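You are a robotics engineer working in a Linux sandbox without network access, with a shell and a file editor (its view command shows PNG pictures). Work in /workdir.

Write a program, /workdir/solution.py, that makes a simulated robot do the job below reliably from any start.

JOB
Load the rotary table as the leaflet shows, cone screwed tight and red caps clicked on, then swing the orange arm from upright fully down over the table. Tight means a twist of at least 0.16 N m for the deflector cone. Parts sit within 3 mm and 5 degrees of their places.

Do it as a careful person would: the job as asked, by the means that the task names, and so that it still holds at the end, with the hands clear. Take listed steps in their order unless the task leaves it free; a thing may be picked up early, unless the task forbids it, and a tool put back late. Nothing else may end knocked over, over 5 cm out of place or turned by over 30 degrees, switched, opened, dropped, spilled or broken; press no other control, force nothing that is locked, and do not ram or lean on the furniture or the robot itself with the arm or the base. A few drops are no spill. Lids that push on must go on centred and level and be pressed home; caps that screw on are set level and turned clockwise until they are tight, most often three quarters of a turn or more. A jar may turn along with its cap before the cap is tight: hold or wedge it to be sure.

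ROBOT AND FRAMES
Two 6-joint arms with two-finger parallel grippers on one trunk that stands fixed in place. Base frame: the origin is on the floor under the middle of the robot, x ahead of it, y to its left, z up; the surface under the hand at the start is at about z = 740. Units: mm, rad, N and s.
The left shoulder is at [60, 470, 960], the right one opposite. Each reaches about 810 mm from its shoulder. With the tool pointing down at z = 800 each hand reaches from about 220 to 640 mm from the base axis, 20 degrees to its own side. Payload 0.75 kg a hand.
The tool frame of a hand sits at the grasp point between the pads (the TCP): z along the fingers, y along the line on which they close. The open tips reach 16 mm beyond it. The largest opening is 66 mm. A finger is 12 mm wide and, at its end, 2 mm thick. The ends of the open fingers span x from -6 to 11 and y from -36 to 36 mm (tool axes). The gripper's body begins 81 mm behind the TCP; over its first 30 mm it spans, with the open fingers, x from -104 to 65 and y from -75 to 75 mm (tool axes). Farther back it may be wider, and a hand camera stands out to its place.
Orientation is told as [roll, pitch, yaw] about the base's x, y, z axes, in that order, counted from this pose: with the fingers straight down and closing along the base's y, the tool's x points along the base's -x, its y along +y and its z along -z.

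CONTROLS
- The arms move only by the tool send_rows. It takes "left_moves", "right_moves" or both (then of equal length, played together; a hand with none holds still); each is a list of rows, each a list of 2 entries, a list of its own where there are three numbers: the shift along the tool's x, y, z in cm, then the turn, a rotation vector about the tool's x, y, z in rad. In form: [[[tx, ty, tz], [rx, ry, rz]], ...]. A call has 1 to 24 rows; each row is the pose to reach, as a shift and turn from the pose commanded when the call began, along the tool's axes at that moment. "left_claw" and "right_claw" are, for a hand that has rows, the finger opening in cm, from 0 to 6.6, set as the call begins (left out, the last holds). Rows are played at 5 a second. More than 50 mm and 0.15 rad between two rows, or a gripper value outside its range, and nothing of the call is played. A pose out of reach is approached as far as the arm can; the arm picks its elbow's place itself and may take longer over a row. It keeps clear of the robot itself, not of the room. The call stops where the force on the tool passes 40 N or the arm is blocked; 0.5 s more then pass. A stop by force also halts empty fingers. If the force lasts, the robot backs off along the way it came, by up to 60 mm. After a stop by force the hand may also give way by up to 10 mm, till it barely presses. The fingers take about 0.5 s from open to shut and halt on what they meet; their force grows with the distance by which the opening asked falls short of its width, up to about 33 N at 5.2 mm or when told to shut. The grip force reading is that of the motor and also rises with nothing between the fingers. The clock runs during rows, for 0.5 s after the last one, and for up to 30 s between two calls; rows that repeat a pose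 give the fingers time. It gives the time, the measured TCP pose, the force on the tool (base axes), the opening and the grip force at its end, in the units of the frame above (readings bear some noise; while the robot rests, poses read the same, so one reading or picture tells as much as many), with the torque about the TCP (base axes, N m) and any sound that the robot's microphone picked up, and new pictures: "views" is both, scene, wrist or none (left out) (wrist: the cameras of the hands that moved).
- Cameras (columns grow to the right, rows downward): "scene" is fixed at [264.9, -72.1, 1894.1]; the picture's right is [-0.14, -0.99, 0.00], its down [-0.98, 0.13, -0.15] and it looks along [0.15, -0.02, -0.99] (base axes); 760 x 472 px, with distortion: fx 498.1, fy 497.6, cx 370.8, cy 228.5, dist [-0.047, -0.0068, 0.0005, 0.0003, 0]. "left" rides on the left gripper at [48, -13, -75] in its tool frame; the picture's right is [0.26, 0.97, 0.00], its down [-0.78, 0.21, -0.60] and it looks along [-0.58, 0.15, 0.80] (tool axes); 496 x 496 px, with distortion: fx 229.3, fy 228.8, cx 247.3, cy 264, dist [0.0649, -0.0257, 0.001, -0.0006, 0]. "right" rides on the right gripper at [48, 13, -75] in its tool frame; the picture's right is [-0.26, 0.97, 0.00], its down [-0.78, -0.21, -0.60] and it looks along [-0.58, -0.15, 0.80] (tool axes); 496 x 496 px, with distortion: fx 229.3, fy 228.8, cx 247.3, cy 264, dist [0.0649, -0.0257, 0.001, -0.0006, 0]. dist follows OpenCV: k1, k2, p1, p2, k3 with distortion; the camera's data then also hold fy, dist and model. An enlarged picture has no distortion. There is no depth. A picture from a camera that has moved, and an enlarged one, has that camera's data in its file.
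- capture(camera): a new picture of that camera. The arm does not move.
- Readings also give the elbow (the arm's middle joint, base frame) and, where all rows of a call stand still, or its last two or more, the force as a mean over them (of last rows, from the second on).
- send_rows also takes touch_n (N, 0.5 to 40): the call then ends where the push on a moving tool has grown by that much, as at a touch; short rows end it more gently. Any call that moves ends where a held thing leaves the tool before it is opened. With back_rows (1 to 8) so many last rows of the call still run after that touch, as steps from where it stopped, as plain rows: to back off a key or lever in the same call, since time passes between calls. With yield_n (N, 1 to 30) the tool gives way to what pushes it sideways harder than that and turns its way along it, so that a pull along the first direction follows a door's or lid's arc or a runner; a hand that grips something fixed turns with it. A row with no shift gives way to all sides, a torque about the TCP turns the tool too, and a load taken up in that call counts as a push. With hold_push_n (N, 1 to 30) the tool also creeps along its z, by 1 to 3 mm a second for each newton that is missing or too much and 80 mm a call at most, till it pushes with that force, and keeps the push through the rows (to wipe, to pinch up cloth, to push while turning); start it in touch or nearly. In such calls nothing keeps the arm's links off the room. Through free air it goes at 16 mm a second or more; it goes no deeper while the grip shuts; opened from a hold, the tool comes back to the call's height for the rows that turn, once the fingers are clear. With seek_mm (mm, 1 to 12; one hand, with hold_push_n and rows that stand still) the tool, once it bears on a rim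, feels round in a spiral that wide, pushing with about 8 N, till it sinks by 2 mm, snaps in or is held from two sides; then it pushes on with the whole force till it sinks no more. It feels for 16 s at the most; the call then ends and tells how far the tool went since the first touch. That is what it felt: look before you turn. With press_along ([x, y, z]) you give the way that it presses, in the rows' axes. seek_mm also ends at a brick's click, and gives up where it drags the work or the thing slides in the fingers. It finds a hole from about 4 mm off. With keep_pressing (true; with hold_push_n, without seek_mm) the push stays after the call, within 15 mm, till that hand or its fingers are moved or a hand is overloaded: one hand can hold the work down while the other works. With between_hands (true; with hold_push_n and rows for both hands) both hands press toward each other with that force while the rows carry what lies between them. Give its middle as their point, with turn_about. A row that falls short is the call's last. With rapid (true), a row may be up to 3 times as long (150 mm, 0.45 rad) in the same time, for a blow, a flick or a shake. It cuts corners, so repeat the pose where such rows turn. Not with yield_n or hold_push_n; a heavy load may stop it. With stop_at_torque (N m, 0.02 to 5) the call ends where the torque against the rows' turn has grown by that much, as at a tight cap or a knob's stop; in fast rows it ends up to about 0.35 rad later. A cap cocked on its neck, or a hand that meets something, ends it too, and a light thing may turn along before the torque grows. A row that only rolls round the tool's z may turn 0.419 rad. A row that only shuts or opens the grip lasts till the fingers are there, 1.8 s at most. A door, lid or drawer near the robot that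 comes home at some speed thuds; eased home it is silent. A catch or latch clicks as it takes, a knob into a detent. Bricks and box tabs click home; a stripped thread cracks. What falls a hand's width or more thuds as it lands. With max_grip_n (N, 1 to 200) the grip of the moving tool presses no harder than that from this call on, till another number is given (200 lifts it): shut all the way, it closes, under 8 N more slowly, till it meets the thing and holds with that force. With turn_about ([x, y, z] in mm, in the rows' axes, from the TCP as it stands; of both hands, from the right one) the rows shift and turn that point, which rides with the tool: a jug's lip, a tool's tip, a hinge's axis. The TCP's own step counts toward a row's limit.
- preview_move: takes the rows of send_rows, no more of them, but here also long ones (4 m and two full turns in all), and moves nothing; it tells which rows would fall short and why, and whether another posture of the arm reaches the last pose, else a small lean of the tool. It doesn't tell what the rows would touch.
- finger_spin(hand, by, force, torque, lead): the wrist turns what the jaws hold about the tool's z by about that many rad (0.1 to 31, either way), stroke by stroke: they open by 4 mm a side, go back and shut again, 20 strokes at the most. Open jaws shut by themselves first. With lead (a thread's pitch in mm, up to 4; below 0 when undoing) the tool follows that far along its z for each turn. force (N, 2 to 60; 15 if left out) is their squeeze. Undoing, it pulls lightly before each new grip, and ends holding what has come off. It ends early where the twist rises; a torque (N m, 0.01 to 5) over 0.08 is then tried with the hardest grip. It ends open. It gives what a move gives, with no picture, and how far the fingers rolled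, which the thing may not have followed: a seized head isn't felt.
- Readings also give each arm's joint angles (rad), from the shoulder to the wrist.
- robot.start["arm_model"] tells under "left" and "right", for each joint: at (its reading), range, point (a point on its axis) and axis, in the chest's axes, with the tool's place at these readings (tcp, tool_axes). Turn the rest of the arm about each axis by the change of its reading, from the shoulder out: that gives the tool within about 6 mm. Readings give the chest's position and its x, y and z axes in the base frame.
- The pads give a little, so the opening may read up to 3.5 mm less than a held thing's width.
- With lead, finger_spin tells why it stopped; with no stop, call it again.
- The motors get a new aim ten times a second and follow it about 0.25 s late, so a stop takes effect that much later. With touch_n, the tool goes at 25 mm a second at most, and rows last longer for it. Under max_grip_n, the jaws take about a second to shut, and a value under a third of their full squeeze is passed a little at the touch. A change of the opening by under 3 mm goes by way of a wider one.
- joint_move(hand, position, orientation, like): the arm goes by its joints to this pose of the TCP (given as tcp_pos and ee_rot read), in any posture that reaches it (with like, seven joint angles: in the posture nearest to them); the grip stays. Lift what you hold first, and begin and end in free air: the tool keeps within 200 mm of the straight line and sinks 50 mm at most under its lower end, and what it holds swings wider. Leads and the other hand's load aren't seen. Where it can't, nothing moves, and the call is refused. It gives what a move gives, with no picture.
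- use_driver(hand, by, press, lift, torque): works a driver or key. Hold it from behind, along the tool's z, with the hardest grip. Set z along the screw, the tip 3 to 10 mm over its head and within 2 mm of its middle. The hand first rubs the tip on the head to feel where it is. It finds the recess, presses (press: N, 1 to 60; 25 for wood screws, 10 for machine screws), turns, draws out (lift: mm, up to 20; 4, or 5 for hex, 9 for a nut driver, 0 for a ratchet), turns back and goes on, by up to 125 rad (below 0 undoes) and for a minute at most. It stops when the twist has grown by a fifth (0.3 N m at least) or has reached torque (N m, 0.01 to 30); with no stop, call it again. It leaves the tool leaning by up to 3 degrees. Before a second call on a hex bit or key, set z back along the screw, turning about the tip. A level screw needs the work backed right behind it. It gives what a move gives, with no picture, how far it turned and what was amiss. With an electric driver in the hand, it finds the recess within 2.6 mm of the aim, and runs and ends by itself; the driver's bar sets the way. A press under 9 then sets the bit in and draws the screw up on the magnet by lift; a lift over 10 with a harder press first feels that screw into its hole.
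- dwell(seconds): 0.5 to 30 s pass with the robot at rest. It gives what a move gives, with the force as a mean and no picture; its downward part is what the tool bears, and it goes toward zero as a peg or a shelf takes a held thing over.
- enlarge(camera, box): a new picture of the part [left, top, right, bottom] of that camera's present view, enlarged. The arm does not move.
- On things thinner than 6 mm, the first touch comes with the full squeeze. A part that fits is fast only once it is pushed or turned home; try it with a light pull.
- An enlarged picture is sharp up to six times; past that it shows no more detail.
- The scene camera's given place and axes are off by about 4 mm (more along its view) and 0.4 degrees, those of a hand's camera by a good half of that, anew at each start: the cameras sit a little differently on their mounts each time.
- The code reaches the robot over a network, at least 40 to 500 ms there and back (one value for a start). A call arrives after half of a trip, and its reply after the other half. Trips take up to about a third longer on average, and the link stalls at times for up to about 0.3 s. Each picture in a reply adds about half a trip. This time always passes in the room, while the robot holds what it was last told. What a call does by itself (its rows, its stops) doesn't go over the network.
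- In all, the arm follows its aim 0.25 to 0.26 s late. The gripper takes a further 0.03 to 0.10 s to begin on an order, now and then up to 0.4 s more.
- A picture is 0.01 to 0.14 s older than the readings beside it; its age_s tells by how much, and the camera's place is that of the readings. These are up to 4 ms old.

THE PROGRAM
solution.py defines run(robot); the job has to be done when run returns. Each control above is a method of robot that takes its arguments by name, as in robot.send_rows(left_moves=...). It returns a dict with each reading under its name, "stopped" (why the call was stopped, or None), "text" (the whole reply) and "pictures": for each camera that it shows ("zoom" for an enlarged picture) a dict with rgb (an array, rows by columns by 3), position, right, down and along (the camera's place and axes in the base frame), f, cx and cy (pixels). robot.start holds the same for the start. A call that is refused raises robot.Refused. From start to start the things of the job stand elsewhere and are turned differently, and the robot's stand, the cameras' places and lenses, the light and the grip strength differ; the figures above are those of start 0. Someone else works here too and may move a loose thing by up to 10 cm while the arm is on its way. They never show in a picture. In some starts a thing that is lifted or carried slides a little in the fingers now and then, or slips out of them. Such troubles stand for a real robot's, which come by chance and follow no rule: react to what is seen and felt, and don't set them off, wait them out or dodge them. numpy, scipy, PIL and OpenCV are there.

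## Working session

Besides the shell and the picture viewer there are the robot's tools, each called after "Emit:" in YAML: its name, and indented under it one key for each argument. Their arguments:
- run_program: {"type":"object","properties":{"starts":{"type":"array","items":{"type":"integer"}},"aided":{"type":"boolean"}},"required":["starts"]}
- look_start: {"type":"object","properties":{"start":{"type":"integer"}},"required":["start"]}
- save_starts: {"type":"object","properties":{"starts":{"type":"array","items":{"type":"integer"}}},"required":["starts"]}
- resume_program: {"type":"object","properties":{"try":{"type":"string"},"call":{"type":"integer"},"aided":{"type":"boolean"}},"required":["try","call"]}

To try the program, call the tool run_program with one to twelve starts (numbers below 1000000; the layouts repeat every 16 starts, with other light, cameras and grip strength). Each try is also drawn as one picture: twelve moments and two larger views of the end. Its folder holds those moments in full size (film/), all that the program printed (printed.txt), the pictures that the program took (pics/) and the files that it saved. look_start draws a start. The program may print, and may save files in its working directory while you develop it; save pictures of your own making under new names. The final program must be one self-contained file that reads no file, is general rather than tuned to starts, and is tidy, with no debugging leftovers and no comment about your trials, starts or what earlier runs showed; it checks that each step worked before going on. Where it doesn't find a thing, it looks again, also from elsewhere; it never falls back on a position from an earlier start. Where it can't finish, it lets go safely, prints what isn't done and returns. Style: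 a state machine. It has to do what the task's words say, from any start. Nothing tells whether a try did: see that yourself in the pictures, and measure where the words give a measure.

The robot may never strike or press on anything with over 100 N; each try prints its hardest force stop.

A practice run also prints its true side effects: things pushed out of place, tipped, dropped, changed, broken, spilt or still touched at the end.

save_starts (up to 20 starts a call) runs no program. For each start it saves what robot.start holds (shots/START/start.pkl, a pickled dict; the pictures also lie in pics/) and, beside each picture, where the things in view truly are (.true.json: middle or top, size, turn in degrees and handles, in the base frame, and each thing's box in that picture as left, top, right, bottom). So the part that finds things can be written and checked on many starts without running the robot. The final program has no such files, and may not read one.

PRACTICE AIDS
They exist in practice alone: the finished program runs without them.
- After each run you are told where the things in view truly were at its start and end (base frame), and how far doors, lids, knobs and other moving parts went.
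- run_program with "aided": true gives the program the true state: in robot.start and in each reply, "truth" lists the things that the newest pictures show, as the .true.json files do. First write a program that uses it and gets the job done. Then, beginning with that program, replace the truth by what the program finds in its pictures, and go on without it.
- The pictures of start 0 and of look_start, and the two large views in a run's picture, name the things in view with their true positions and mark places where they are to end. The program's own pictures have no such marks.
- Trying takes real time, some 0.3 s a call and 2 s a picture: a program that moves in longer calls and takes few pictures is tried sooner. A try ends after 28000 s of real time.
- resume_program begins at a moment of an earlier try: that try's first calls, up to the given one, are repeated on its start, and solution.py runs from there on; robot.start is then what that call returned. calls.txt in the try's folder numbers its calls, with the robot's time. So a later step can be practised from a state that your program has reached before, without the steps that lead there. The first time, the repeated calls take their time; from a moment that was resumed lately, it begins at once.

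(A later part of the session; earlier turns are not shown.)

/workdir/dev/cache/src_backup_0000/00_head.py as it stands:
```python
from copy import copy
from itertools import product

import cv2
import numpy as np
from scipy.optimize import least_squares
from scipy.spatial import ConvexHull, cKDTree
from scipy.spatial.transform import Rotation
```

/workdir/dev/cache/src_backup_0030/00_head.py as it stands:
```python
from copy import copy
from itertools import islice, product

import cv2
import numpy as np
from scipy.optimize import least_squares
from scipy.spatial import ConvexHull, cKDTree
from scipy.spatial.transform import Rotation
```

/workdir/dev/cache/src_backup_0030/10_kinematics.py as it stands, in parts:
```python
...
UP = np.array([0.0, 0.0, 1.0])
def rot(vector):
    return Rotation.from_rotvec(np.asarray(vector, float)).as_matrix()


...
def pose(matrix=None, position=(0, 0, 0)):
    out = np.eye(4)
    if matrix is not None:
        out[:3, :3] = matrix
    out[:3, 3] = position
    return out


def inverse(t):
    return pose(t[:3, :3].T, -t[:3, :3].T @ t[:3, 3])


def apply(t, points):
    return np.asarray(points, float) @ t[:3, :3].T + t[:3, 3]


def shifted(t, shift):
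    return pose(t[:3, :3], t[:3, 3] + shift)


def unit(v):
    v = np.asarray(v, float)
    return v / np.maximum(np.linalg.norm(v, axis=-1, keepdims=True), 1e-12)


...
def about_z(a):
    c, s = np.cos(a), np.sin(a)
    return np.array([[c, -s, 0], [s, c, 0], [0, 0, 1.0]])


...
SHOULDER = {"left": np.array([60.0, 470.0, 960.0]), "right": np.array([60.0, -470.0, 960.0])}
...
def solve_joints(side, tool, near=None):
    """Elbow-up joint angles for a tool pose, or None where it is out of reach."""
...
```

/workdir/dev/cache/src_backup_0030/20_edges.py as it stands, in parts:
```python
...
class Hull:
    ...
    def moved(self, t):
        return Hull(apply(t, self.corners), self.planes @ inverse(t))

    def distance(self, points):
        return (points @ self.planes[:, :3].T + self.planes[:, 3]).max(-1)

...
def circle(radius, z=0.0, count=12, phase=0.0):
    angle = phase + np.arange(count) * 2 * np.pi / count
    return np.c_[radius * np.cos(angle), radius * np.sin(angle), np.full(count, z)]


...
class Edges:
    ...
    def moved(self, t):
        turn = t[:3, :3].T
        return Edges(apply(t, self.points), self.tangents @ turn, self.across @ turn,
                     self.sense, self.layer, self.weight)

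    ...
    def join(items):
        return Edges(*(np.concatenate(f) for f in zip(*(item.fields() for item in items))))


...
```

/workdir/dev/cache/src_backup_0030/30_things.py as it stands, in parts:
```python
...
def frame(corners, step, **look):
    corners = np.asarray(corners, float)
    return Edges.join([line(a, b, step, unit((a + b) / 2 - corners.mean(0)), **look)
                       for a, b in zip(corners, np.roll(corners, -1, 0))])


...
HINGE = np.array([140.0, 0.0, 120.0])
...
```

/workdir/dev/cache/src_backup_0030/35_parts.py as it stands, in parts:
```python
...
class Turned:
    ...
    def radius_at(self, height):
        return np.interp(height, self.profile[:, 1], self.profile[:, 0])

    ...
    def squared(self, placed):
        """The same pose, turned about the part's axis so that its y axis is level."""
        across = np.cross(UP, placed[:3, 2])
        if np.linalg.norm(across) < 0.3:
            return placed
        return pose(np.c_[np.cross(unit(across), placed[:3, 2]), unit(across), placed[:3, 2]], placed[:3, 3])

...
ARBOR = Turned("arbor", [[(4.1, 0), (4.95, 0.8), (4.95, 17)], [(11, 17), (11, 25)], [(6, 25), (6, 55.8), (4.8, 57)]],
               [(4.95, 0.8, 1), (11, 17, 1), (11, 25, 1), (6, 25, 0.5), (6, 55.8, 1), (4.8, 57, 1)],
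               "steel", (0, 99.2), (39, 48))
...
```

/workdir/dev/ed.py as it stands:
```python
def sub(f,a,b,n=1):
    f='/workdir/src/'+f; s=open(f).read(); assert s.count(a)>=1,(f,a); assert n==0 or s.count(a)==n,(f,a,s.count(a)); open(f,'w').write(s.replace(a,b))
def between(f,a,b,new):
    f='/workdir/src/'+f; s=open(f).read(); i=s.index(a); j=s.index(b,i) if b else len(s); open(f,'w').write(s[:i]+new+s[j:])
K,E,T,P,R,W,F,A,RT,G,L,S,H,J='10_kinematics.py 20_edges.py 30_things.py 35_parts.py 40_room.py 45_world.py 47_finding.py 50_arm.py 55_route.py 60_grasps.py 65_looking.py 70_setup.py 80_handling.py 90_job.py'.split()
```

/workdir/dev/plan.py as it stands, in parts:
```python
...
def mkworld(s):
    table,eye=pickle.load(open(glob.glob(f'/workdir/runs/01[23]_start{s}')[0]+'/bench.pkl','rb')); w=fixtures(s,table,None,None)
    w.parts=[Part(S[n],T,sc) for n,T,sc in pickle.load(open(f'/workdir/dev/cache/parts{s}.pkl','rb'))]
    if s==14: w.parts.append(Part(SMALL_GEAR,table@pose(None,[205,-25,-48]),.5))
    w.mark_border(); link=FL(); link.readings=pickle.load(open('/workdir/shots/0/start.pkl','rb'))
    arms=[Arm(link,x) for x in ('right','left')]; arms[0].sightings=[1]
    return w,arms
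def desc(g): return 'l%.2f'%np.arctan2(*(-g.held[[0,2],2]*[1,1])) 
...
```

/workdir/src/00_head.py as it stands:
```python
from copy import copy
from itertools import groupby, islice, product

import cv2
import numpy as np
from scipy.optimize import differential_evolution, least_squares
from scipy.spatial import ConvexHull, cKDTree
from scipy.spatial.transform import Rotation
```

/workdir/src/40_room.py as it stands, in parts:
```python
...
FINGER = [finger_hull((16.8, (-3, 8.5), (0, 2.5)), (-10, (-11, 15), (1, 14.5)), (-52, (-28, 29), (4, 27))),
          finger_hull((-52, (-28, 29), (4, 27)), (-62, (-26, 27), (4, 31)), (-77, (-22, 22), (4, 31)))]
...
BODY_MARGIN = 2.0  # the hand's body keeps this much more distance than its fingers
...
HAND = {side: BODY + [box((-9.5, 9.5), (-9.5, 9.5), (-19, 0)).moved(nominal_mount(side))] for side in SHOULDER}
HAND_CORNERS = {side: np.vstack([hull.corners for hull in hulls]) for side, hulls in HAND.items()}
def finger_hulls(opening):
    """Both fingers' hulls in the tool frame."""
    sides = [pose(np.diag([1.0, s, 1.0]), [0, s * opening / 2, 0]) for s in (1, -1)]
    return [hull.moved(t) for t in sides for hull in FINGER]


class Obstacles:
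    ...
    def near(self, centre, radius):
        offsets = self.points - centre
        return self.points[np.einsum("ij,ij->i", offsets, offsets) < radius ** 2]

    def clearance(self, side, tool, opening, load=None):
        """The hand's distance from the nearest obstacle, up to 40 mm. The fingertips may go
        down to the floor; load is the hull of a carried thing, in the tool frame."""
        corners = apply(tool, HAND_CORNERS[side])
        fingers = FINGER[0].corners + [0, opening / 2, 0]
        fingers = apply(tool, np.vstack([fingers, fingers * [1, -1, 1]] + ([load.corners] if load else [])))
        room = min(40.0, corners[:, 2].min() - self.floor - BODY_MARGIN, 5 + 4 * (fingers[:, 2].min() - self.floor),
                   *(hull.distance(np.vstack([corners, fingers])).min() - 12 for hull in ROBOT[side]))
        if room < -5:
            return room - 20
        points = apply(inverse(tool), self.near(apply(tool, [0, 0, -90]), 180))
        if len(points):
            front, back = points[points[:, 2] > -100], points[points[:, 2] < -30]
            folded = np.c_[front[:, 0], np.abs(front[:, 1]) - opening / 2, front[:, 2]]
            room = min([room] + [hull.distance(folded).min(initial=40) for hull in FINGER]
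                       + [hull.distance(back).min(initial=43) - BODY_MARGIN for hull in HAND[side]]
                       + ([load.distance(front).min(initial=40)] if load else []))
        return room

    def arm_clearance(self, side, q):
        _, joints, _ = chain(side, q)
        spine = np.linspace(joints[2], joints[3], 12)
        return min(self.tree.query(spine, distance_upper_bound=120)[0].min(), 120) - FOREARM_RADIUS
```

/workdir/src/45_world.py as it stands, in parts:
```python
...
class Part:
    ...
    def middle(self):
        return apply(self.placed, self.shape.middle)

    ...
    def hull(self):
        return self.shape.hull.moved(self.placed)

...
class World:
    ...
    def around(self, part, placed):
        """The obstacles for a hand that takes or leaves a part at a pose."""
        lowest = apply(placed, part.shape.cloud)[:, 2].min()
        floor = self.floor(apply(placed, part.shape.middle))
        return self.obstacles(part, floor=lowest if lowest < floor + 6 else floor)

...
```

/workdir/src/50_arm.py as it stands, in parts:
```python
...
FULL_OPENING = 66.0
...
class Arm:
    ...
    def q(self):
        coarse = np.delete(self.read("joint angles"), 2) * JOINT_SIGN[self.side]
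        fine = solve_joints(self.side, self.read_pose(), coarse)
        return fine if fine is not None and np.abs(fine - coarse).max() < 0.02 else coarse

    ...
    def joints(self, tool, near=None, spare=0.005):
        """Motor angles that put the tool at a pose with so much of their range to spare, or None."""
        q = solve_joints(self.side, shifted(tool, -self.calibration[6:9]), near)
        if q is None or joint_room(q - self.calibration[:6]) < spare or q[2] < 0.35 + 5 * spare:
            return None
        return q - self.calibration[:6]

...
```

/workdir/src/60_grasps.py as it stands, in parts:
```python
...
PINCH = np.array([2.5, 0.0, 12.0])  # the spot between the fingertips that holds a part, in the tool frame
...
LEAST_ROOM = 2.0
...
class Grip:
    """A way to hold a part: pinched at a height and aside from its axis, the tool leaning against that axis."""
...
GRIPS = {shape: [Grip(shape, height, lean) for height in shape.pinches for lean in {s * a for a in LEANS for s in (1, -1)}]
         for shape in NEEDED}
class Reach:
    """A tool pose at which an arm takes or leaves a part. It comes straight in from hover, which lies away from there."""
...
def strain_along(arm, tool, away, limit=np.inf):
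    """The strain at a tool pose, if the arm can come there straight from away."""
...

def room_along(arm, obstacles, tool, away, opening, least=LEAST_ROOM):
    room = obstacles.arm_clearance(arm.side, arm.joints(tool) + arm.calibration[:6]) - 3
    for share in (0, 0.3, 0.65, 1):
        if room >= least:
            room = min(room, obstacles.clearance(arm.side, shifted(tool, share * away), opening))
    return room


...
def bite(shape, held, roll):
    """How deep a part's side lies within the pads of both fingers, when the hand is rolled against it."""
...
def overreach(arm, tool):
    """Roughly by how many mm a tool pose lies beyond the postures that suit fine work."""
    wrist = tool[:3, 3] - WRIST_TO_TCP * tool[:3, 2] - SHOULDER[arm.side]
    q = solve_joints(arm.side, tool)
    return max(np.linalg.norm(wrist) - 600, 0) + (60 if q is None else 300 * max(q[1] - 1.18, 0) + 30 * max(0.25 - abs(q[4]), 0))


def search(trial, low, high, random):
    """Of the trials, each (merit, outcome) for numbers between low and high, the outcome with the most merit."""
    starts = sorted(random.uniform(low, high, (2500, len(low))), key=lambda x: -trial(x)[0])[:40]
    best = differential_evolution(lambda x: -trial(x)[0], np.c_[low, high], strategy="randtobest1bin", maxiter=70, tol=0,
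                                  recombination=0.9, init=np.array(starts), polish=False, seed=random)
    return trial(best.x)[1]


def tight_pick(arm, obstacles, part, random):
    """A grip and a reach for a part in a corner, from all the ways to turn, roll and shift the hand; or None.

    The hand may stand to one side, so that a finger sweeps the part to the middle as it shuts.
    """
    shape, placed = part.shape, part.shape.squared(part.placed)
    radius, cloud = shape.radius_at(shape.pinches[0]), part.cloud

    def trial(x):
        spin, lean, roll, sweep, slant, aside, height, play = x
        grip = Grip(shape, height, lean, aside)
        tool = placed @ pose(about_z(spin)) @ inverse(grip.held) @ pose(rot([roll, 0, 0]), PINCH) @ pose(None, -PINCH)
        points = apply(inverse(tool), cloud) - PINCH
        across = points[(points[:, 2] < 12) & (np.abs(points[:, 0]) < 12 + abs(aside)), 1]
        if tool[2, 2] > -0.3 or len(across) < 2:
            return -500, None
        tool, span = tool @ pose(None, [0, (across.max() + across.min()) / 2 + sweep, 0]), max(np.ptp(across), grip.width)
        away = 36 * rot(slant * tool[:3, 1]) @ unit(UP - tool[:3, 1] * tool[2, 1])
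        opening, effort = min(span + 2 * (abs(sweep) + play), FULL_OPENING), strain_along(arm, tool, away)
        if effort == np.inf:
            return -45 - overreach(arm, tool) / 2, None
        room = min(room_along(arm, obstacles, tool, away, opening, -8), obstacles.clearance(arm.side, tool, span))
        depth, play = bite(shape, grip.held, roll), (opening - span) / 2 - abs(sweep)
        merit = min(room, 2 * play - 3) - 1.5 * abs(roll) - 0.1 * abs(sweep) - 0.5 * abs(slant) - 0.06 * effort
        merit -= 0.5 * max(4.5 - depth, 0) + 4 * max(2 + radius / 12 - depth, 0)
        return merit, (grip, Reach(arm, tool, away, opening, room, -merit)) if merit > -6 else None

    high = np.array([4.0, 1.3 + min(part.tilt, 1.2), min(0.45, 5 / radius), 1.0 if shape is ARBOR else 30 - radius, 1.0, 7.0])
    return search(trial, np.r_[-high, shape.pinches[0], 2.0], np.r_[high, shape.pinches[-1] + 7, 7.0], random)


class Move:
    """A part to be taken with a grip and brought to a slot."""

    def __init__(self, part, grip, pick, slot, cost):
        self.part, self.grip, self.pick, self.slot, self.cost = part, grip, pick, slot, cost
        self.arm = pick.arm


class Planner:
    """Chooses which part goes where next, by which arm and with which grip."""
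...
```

```bash
cd /workdir/dev; export OMP_NUM_THREADS=1; python3 - <<'E'
from ed import *
# tight pick: no sweep
between(G,'def tight_pick(','class Move:','''def tight_pick(arm, obstacles, part, random):
    """A grip and a reach for a part in a corner, from all the ways to turn, roll and shift the hand; or None."""
    shape, placed = part.shape, part.shape.squared(part.placed)
    radius, cloud = shape.radius_at(shape.pinches[0]), part.cloud

    def trial(x):
        spin, lean, roll, slant, aside, height, play = x
        grip = Grip(shape, height, lean, aside)
        tool = placed @ pose(about_z(spin)) @ inverse(grip.held) @ pose(rot([roll, 0, 0]), PINCH) @ pose(None, -PINCH)
        points = apply(inverse(tool), cloud) - PINCH
        across = points[(points[:, 2] < 12) & (np.abs(points[:, 0]) < 12 + abs(aside)), 1]
        if tool[2, 2] > -0.3 or len(across) < 2:
            return -500, None
        tool = tool @ pose(None, [0, (across.max() + across.min()) / 2, 0])
        away = 36 * rot(slant * tool[:3, 1]) @ unit(UP - tool[:3, 1] * tool[2, 1])
        opening, effort = min(max(np.ptp(across), grip.width) + 2 * play, FULL_OPENING), strain_along(arm, tool, away)
        if effort == np.inf:
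            return -45 - overreach(arm, tool) / 2, None
        room, depth = room_along(arm, obstacles, tool, away, opening, -8), bite(shape, grip.held, roll)
        merit = min(room, 2 * play - 3) - 1.5 * abs(roll) - 0.5 * abs(slant) - 0.06 * effort
        merit -= 0.5 * max(4.5 - depth, 0) + 4 * max(2 + radius / 12 - depth, 0)
        return merit, (grip, Reach(arm, tool, away, opening, room, -merit)) if merit > -4 else None

    high = np.array([4.0, 1.3 + min(part.tilt, 1.2), min(0.45, 5 / radius), 1.0, 7.0])
    return search(trial, np.r_[-high, shape.pinches[0], 2.0], np.r_[high, shape.pinches[-1] + 7, 7.0], random)


class Push:
    """A part to be pushed along the bench by an arbor in the hand. tools lead from above its start to above its end."""

    def __init__(self, part, shift, grip, tools, merit):
        self.part, self.shift, self.grip, self.tools, self.merit = part, shift, grip, tools, merit


def awkwardness(world, spot):
    """How hard a spot is to get at: by its distance from the handier shoulder, and by the post in the way."""
    post, values = apply(world.table, HINGE)[:2], []
    for shoulder in SHOULDER.values():
        way = np.linspace(shoulder[:2], spot[:2], 200)
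        values.append(np.linalg.norm(way[-1] - way[0]) + 2 * max(90 - np.linalg.norm(way - post, axis=1).min(), 0))
    return min(values)


def best_push(arm, world, part, grips, random):
    """The best way to push a part to a handier spot, with an arbor held in one of the grips; or None."""
    obstacles, floor = world.obstacles(part, floor=world.floor(part.middle)), world.floor(part.middle)
    shifts = []
    for way in circle(1.0, 0.0, 36):
        free = sum(1 for _ in takewhile(lambda step: obstacles.tree.query(part.cloud + step * way)[0].min() > 3, range(4, 41, 4)))
        shifts.append((awkwardness(world, part.middle) - awkwardness(world, part.middle + 4 * free * way), 4 * free * way))
    shifts = [(gain, shift) for gain, shift in shifts if gain > max(12, 0.4 * max(gain for gain, _ in shifts))]

    def trial(x):
        (gain, shift), grip = shifts[int(x[0] * len(shifts))], grips[int(x[1] * len(grips))]
        way, stick = unit(shift), pose(rot([x[2], x[3], 0]) @ about_z(x[4]))
        points = apply(stick, ARBOR.cloud)
        rise = floor + 4 - points[:, 2].min()
        points = points[points[:, 2] + rise < part.cloud[:, 2].max() + 1.5]
        front = points[np.argmax(points @ way - 0.05 * points[:, 2])]
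        start = shifted(stick, (part.middle - front - (part.shape.radius + 5) * way) * [1, 1, 0] + rise * UP) @ inverse(grip.held)
        ends = start, shifted(start, shift + 5 * way)
        efforts = [strain_along(arm, tool, 30 * UP) for tool in ends]
        if max(efforts) == np.inf:
            return -45 - overreach(arm, start) / 2, None
        load = ARBOR.hull.moved(grip.held)
        room = min(room_along(arm, obstacles, tool, 30 * UP, grip.width, -8, load) for tool in ends)
        merit = min(room, 8) + gain / 12 - max(front[2] + rise - floor - 11, 0) - 0.06 * max(efforts)
        tools = [shifted(start, 30 * UP), *ends, shifted(ends[1], 30 * UP - 3 * way)]
        return merit, Push(part, shift, grip, tools, merit) if room > 0 else None

    high = np.array([0.999, 0.999, 0.9, 0.9, 4.0])
    return search(trial, high * [0, 0, -1, -1, -1], high, random) if shifts and grips else None


''')
sub('00_head.py','islice, product','islice, product, takewhile')
sub(G,'opening, least=LEAST_ROOM):','opening, least=LEAST_ROOM, load=None):')
sub(G,'shifted(tool, share * away), opening))','shifted(tool, share * away), opening, load))')
E
cat > t31.py <<'E'
from plan import *
for s,L in eval(sys.argv[1]).items():
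    w,arms=mkworld(s); P=Planner(w,arms)
    for xy in L:
        p=min(w.parts,key=lambda p:np.linalg.norm(p.middle[:2]-w.table[:2,3]-xy))
        print(s,p.shape.name,p.middle-w.table[:3,3])
        grips=sorted([g for g in GRIPS[ARBOR] if abs(np.arctan2(*(-g.held[[0,2],2])))<1.3 and apply(inverse(g.held),PINCH)[2]>45],key=lambda g:g.held[0,2])
        for a in arms:
          for seed in range(2 if a.side=='right' else 1):
            t=time.time(); r=best_push(a,w,p,grips,np.random.default_rng(seed))
            if r: print('  push',a.side,'merit %.1f'%r.merit,r.shift,desc(r.grip),a.joints(r.tools[1]),'axis',(r.tools[1]@r.grip.held)[:3,2],'room',[round(w.obstacles(p).clearance(a.side,T,12,ARBOR.hull.moved(r.grip.held)),1) for T in r.tools],'%.0fs'%(time.time()-t))
            else: print('  none',a.side,'%.0fs'%(time.time()-t))
        w.parts.remove(p)
E
(python3 t31.py "{0:[(153,74)],1:[(209,-12)]}" > /tmp/o0 2>&1 & python3 t31.py "{9:[(150,64),(200,70)]}" > /tmp/o9 2>&1; wait); tail -n 20 /tmp/o0 /tmp/o9 | sed 's/np.float64//g' | cut -c1-200
```

```text
==> /tmp/o0 <==
0 cap [152.94  73.93 -38.19]
  none right 43s
  none right 45s
  none left 1s
1 large gear [209.21 -11.77 -39.99]
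  push right merit 11.1 [ -6.95 -39.39   0.  ] l-0.55 [0.   1.13 0.88 1.03 1.08 2.8 ] axis [ 0.31 -0.75  0.58] room [(13.2), (13.2), (20.5), (23.0)] 11s
  push right merit 9.8 [ -6.95 -39.39   0.  ] l-0.55 [0.02 1.14 0.84 0.96 1.09 2.82] axis [ 0.33 -0.7   0.63] room [(11.2), (11.2), (20.6), (20.0)] 12s
  none left 1s

==> /tmp/o9 <==
9 cap [150.05  64.3  -38.13]
  none right 32s
  none right 12s
  push left merit -0.3 [-22.55  -8.21   0.  ] l0.30 [-0.68  1.21  0.7  -0.45  0.36 -0.42] axis [-0.23  0.66  0.72] room [(18.2), (3.7), (6.9), (24.4)] 3s
9 cap [199.8   70.24 -38.11]
  none right 4s
  none right 4s
  none left 1s
```

```bash
cd /workdir/dev; export OMP_NUM_THREADS=1; cat > t32.py <<'E'
from plan import *
s=int(sys.argv[1]); xy=eval(sys.argv[2])
w,arms=mkworld(s)
if s==9: w.parts.remove(min(w.parts,key=lambda p:np.linalg.norm(p.middle[:2]-w.table[:2,3]-(150,64))))
p=min(w.parts,key=lambda p:np.linalg.norm(p.middle[:2]-w.table[:2,3]-xy)); ob=w.around(p,p.placed)
def culprits(tool,g):
    W=ob.near(apply(tool,[0,0,-90]),220); P=apply(inverse(tool),W); out=[]
    for n,h in zip('f+ F+ f- F- rail motor wrist d405 cam stick'.split(),finger_hulls(12)+HAND[a.side]+[ARBOR.hull.moved(g.held)]):
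        d=h.distance(P); k=d.argmin()
        if d[k]<5: out.append('%s %.1f at %s tool %s'%(n,d[k],apply(inverse(w.table),W[k]).round(),P[k].round()))
    return out
def mk(x):
    tx,ty,spin,lean,ang=x
    g=Grip(ARBOR,51,lean); way=np.array([np.cos(ang),np.sin(ang),0]); stick=pose(rot([tx,ty,0])@about_z(spin))
    pts=apply(stick,ARBOR.cloud); rise=744-pts[:,2].min(); pts=pts[pts[:,2]+rise<761.5]; front=pts[np.argmax(pts@way-.05*pts[:,2])]
    return g,shifted(stick,(p.middle-front-14.5*way)*[1,1,0]+rise*UP)@inverse(g.held),front[2]+rise-740
def f(x):
    g,tool,h=mk(x); q=solve_joints(a.side,tool)
    if q is None: return 1000+overreach(a,tool)
    W=ob.near(apply(tool,[0,0,-90]),180); P=apply(inverse(tool),W); c=0
    for hh in finger_hulls(12)+HAND[a.side]+[ARBOR.hull.moved(g.held)]: d=hh.distance(P); c+=(np.maximum(5-d,0)**2).sum()**.5
    return c+1000*max(q[1]-1.217,0)+300*max(.33-q[2],0)+5*max(ob.floor+4-apply(tool,HAND_CORNERS[a.side])[:,2].min(),0)+3*max(5-ob.arm_clearance(a.side,q),0)
for a in arms:
  for ang in eval(sys.argv[3]):
    best=min((differential_evolution(f,[(-1.2,1.2),(-1.2,1.2),(lo,lo+np.pi),(-1.3,1.3),(ang,ang+.001)],popsize=8,maxiter=40,tol=0,polish=False,seed=1) for lo in (-np.pi/2,np.pi/2)),key=lambda r:r.fun)
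    r=best; g,tool,h=mk(r.x); print(a.side,'%.1f'%r.fun,r.x,'q',solve_joints(a.side,tool),'room %.1f'%ob.clearance(a.side,tool,12),'h %.0f'%h,'axis',(tool@g.held)[:3,2])
    if 0<r.fun<60: print('    ','\n     '.join(culprits(tool,g)))
E
(python3 t32.py 0 "(153,74)" "(1.6,2.1,2.6)" > /tmp/o0 2>&1 & python3 t32.py 9 "(200,70)" "(.8,1.2,1.6,2.1)" > /tmp/o9 2>&1; wait); tail -n 40 /tmp/o0 /tmp/o9 | cut -c1-170
```

```text
==> /tmp/o0 <==
right 1.5 [ 0.09 -0.11 -0.39  0.8   1.6 ] q [ 0.73  1.21  0.61 -0.9   0.98  1.57] room 4.3 h 6 axis [-0.11 -0.09  0.99]
     f- 4.3 at [79. 43. 18.] tool [ 31. -31. -45.]
     F- 4.4 at [77. 47. 18.] tool [ 34. -28. -48.]
right 0.0 [-0.13 -0.39 -0.09  0.56  2.1 ] q [ 0.73  1.19  0.73 -1.05  0.84  1.38] room 3.5 h 21 axis [-0.38  0.13  0.92]
right 0.0 [-0.08 -0.64  0.08  0.24  2.6 ] q [ 0.71  1.16  0.77 -0.92  0.74  1.16] room 6.1 h 20 axis [-0.6   0.08  0.8 ]
left 1082.2 [-0.71 -0.81 -0.91  0.28  1.6 ] q None room -34.0 h 17 axis [-0.66  0.58  0.47]
left 1089.9 [-0.63 -0.7  -0.7   0.42  2.1 ] q None room -27.7 h 15 axis [-0.6   0.54  0.59]
left 1090.5 [-0.66 -0.76  2.33 -0.33  2.6 ] q None room -72.3 h 20 axis [-0.64  0.56  0.53]

==> /tmp/o9 <==
right 0.0 [-0.15 -0.82  0.03 -0.02  0.8 ] q [ 0.84  1.2   0.65 -0.86  0.99  1.2 ] room 5.4 h 9 axis [-0.73  0.14  0.67]
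right 0.0 [ 1.2   0.44  2.89 -0.68  1.2 ] q [ 0.35  1.21  0.79  1.13  0.79 -2.88] room 6.0 h 11 axis [ 0.33 -0.9   0.29]
right 0.0 [ 1.09  0.12 -0.14  0.39  1.6 ] q [ 0.33  1.21  0.81  1.25  0.8  -0.1 ] room 4.2 h 11 axis [ 0.1  -0.88  0.46]
right 0.0 [ 1.11 -0.09 -0.3   0.24  2.1 ] q [ 0.33  1.21  0.83  1.33  0.79 -0.1 ] room 2.0 h 9 axis [-0.07 -0.89  0.44]
left 0.0 [-0.68 -0.71 -0.59  0.15  0.8 ] q [-0.76  1.21  0.84 -0.58 -0.04  0.41] room 7.7 h 18 axis [-0.6   0.57  0.56]
left 64.9 [-0.41 -0.57 -1.02  0.44  1.2 ] q [-0.74  1.28  0.67 -0.67  0.1   0.97] room 1.3 h 18 axis [-0.52  0.38  0.76]
left 117.6 [-0.7  -0.64 -0.49  0.22  1.6 ] q [-0.74  1.33  0.61 -0.24  0.04 -0.06] room 1.5 h 18 axis [-0.55  0.6   0.58]
left 187.3 [-0.63 -0.64 -0.74  0.28  2.1 ] q [-0.72  1.4   0.48 -0.49  0.09  0.47] room -0.6 h 16 axis [-0.55  0.55  0.62]
```

```bash
cd /workdir/dev; export OMP_NUM_THREADS=1; python3 - <<'E'
from ed import *
between(R,'        points = apply(inverse(tool), self.near(','    def arm_clearance','''        points = apply(inverse(tool), self.near(apply(tool, [0, 0, -90]), 180))
        front, back = points[points[:, 2] > -100], points[points[:, 2] < -30]
        folded = np.c_[front[:, 0], np.abs(front[:, 1]) - opening / 2, front[:, 2]]
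        gaps = np.concatenate([[room], *(hull.distance(folded) for hull in FINGER), load.distance(front) if load else [],
                               *(hull.distance(back) - BODY_MARGIN for hull in HAND[side])])
        return gaps.min() if gaps.min() > 0 else -np.linalg.norm(gaps[gaps < 0])

''')
sub(R,'''        if room < -5:
            return room - 20
''','')
sub(R,'''"""The hand's distance from the nearest obstacle, up to 40 mm. The fingertips may go
        down to the floor; load is the hull of a carried thing, in the tool frame."""''','''"""The hand's distance from the nearest obstacle, up to 40 mm; the more they overlap, the further below 0.

        The fingertips may go down to the floor. load is the hull of a carried thing, in the tool frame.
        """''')
between(G,'def search(','def tight_pick(','''def search(trial, low, high, random, rounds=3):
    """Of the trials, each (merit, outcome) for numbers between low and high, the outcome with the most merit."""
    def loss(x):
        return -trial(x)[0]

    bests = []
    for _ in range(rounds):
        starts = np.array(sorted(random.uniform(low, high, (500, len(low))), key=loss)[:28])
        bests.append(differential_evolution(loss, np.c_[low, high], maxiter=45, tol=0, init=starts, polish=False, seed=random).x)
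    return trial(min(bests, key=loss))[1]


''')
sub(G,'return -45 - overreach(arm, tool) / 2, None','return -300 - overreach(arm, tool), None')
sub(G,'return -500, None','return -900, None')
sub(G,'away, opening, -8), bite','away, opening, -np.inf), bite')
between(G,'def best_push(','class Move:','''def best_push(arm, world, part, grips, random):
    """The best way to push a part to a handier spot, with an arbor held in one of the grips; or None."""
    floor, cloud, middle = world.floor(part.middle), part.cloud, part.middle
    obstacles = world.obstacles(part, floor=floor)
    ways = circle(1.0, 0.0, 36)
    free = [max(takewhile(lambda step: obstacles.tree.query(cloud + step * way)[0].min() > 3, range(4, 41, 4)), default=0) for way in ways]
    gains = np.array([awkwardness(world, middle) - awkwardness(world, middle + step * way) for step, way in zip(free, ways)])
    useful = np.roll(np.arange(36), np.argmin(gains) * -1)
    useful = useful[gains[useful] > 12]

    def trial(x):
        k, grip = useful[int(x[0] * len(useful))], grips[int(x[1] * len(grips))]
        way, stick = ways[k], pose(rot([x[3], x[4], 0]) @ about_z(x[5]))
        points = apply(stick, ARBOR.cloud)
        rise = floor + 4 - points[:, 2].min()
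        points = points[points[:, 2] + rise < cloud[:, 2].max() + 1.5]
        front = points[np.argmax(points @ way - 0.05 * points[:, 2])]
        start = shifted(stick, (middle - front - (part.shape.radius + 4) * way) * [1, 1, 0] + rise * UP) @ inverse(grip.held)
        ends = start, shifted(start, (x[2] * free[k] + 4) * way)
        effort = max(strain_along(arm, tool, 25 * UP) for tool in ends)
        if effort == np.inf:
            return -300 - max(overreach(arm, tool) for tool in ends), None
        room = min(room_along(arm, obstacles, tool, 25 * UP, grip.width, -np.inf, ARBOR.hull.moved(grip.held)) for tool in ends)
        merit = min(room, 6) + x[2] * gains[k] / 6 - max(front[2] + rise - floor - 11, 0) - 0.06 * effort
        tools = [shifted(start, 25 * UP), *ends, shifted(ends[1], 25 * UP)]
        return merit, Push(part, x[2] * free[k] * way, grip, tools, merit) if room > 0 else None

    low, high = [0, 0, 0.4, -1.2, -1.2, -4], [0.999, 0.999, 1, 1.2, 1.2, 4]
    return search(trial, low, high, random, 5) if len(useful) and grips else None


''')
sub(G,"np.argmin(gains) * -1","-np.argmin(gains)")
E
sed -i 's/grips=sorted.*/grips=[Grip(ARBOR,51,l) for l in np.arange(-1.2,1.3,.2)]/' t31.py
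(sh -c 'python3 t31.py "{0:[(153,74)]}"; python3 t24.py "{0:[(153,74)],1:[(209,-12)],9:[(150,64)]}"' > /tmp/o0 2>&1 & python3 t31.py "{9:[(150,64),(200,70)]}" > /tmp/o9 2>&1; wait); tail -n 20 /tmp/o0 /tmp/o9 | sed 's/np.float64//g' | cut -c1-200
```

```text
==> /tmp/o0 <==
0 cap [152.94  73.93 -38.19]
  push right merit 6.5 [-21.09  25.13   0.  ] l0.60 [ 0.63  1.16  0.66 -0.37  0.76 -0.84] axis [-0.55  0.46  0.7 ] room [(2.3), (2.9), (3.5), (18.4)] 46s
  none right 45s
  none left 2s
0 cap [152.94  73.93 -38.19] urgent True can take now False
  none right 14s
  none right 16s
  none left 1s
1 large gear [209.21 -11.77 -39.99] urgent True can take now False
  tight right room 2.2 merit 1.5 [0.15 1.22 0.53 0.21 1.3  1.11] bite 4.5 roll 0.18 pinch [ 0.97 -2.41 10.48] open 60 sweep 0.0 [-4.71 -4.51 35.4 ] 13s
  tight right room 0.5 merit 0.1 [-0.03  1.21  0.75  0.89  1.22  1.36] bite 4.6 roll -0.00 pinch [-0.49 -3.2  13.91] open 57 sweep 0.0 [ -2.18 -14.57  32.85] 19s
  none left 1s
9 cap [150.05  64.3  -38.13] urgent True can take now False
  tight right room -1.0 merit -2.1 [ 0.79  1.21  0.63 -0.61  0.92  1.02] bite 3.3 roll -0.06 pinch [ 0.32  0.56 19.9 ] open 26 sweep 0.1 [-1.42  2.26 35.9 ] 17s
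  tight right room -0.8 merit -2.2 [ 0.79  1.21  0.63 -0.62  0.92  1.07] bite 3.1 roll -0.04 pinch [ 2.35  0.36 20.57] open 26 sweep 0.1 [-20.55   1.2   29.53] 18s
  none left 1s

==> /tmp/o9 <==
9 cap [150.05  64.3  -38.13]
  push right merit 5.9 [-19.85   7.23   0.  ] l0.60 [ 0.83  1.18  0.69 -0.93  0.93  1.34] axis [-0.27  0.09  0.96] room [(7.3), (7.3), (6.8), (19.3)] 63s
  push right merit 5.1 [-14.75   5.37   0.  ] l0.40 [ 0.8   1.22  0.56 -0.6   0.98 -0.63] axis [-0.6   0.42  0.69] room [(9.0), (6.4), (5.4), (20.4)] 65s
  push left merit 11.5 [-21.31  -7.75   0.  ] l0.60 [-0.62  1.18  0.86 -1.18  0.31 -0.15] axis [0.07 0.88 0.47] room [(20.6), (11.5), (11.8), (25.9)] 11s
9 cap [199.8   70.24 -38.11]
  none right 38s
  none right 34s
  none left 2s
```

```bash
cd /workdir && wc -l src/*.py && ls dev runs
```

```text
     8 src/00_head.py
   138 src/10_kinematics.py
   311 src/20_edges.py
    97 src/30_things.py
   103 src/35_parts.py
    72 src/40_room.py
   142 src/45_world.py
   204 src/47_finding.py
   282 src/50_arm.py
    97 src/55_route.py
   331 src/60_grasps.py
   100 src/65_looking.py
   150 src/70_setup.py
   174 src/80_handling.py
   356 src/90_job.py
  2565 total
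dev:
__pycache__
build.py
cache
cal1.py
cal2.py
det.py
diag.py
diag2.py
ed.py
exp.py
geo.py
hooks.py
lib.py
plan.py
plot.py
rec.py
relook.py
rigfit.py
servo.py
show.sh
t1.py
t10.py
t11.py
t12.py
t13.py
t14.py
t15.py
t16.py
t17.py
t18.py
t19.py
t2.py
t20.py
t21.py
t22.py
t23.py
t24.py
t25.py
t26.py
t27.py
t28.py
t29.py
t3.py
t30.py
t31.py
t32.py
t4.py
t5.py
t6.py
t7.py
t8.py
t9.py
x_body.py
x_hull.py
x_peck.py
x_servo.py

runs:
002_start14
003_start4
004_start0
004_start1
004_start4
005_start4
006_start0
007_start0
007_start7
008_start0
009_start0
010_start0
011_start0
012_start0
012_start1
012_start10
012_start11
012_start2
012_start3
012_start4
012_start5
012_start6
012_start7
012_start8
012_start9
013_start12
013_start13
013_start14
013_start15
014_start4
014_start9
015_start9
016_start9
017_start2
018_start2
019_start2
020_start4
021_start1
021_start14
021_start3
022_start2
```

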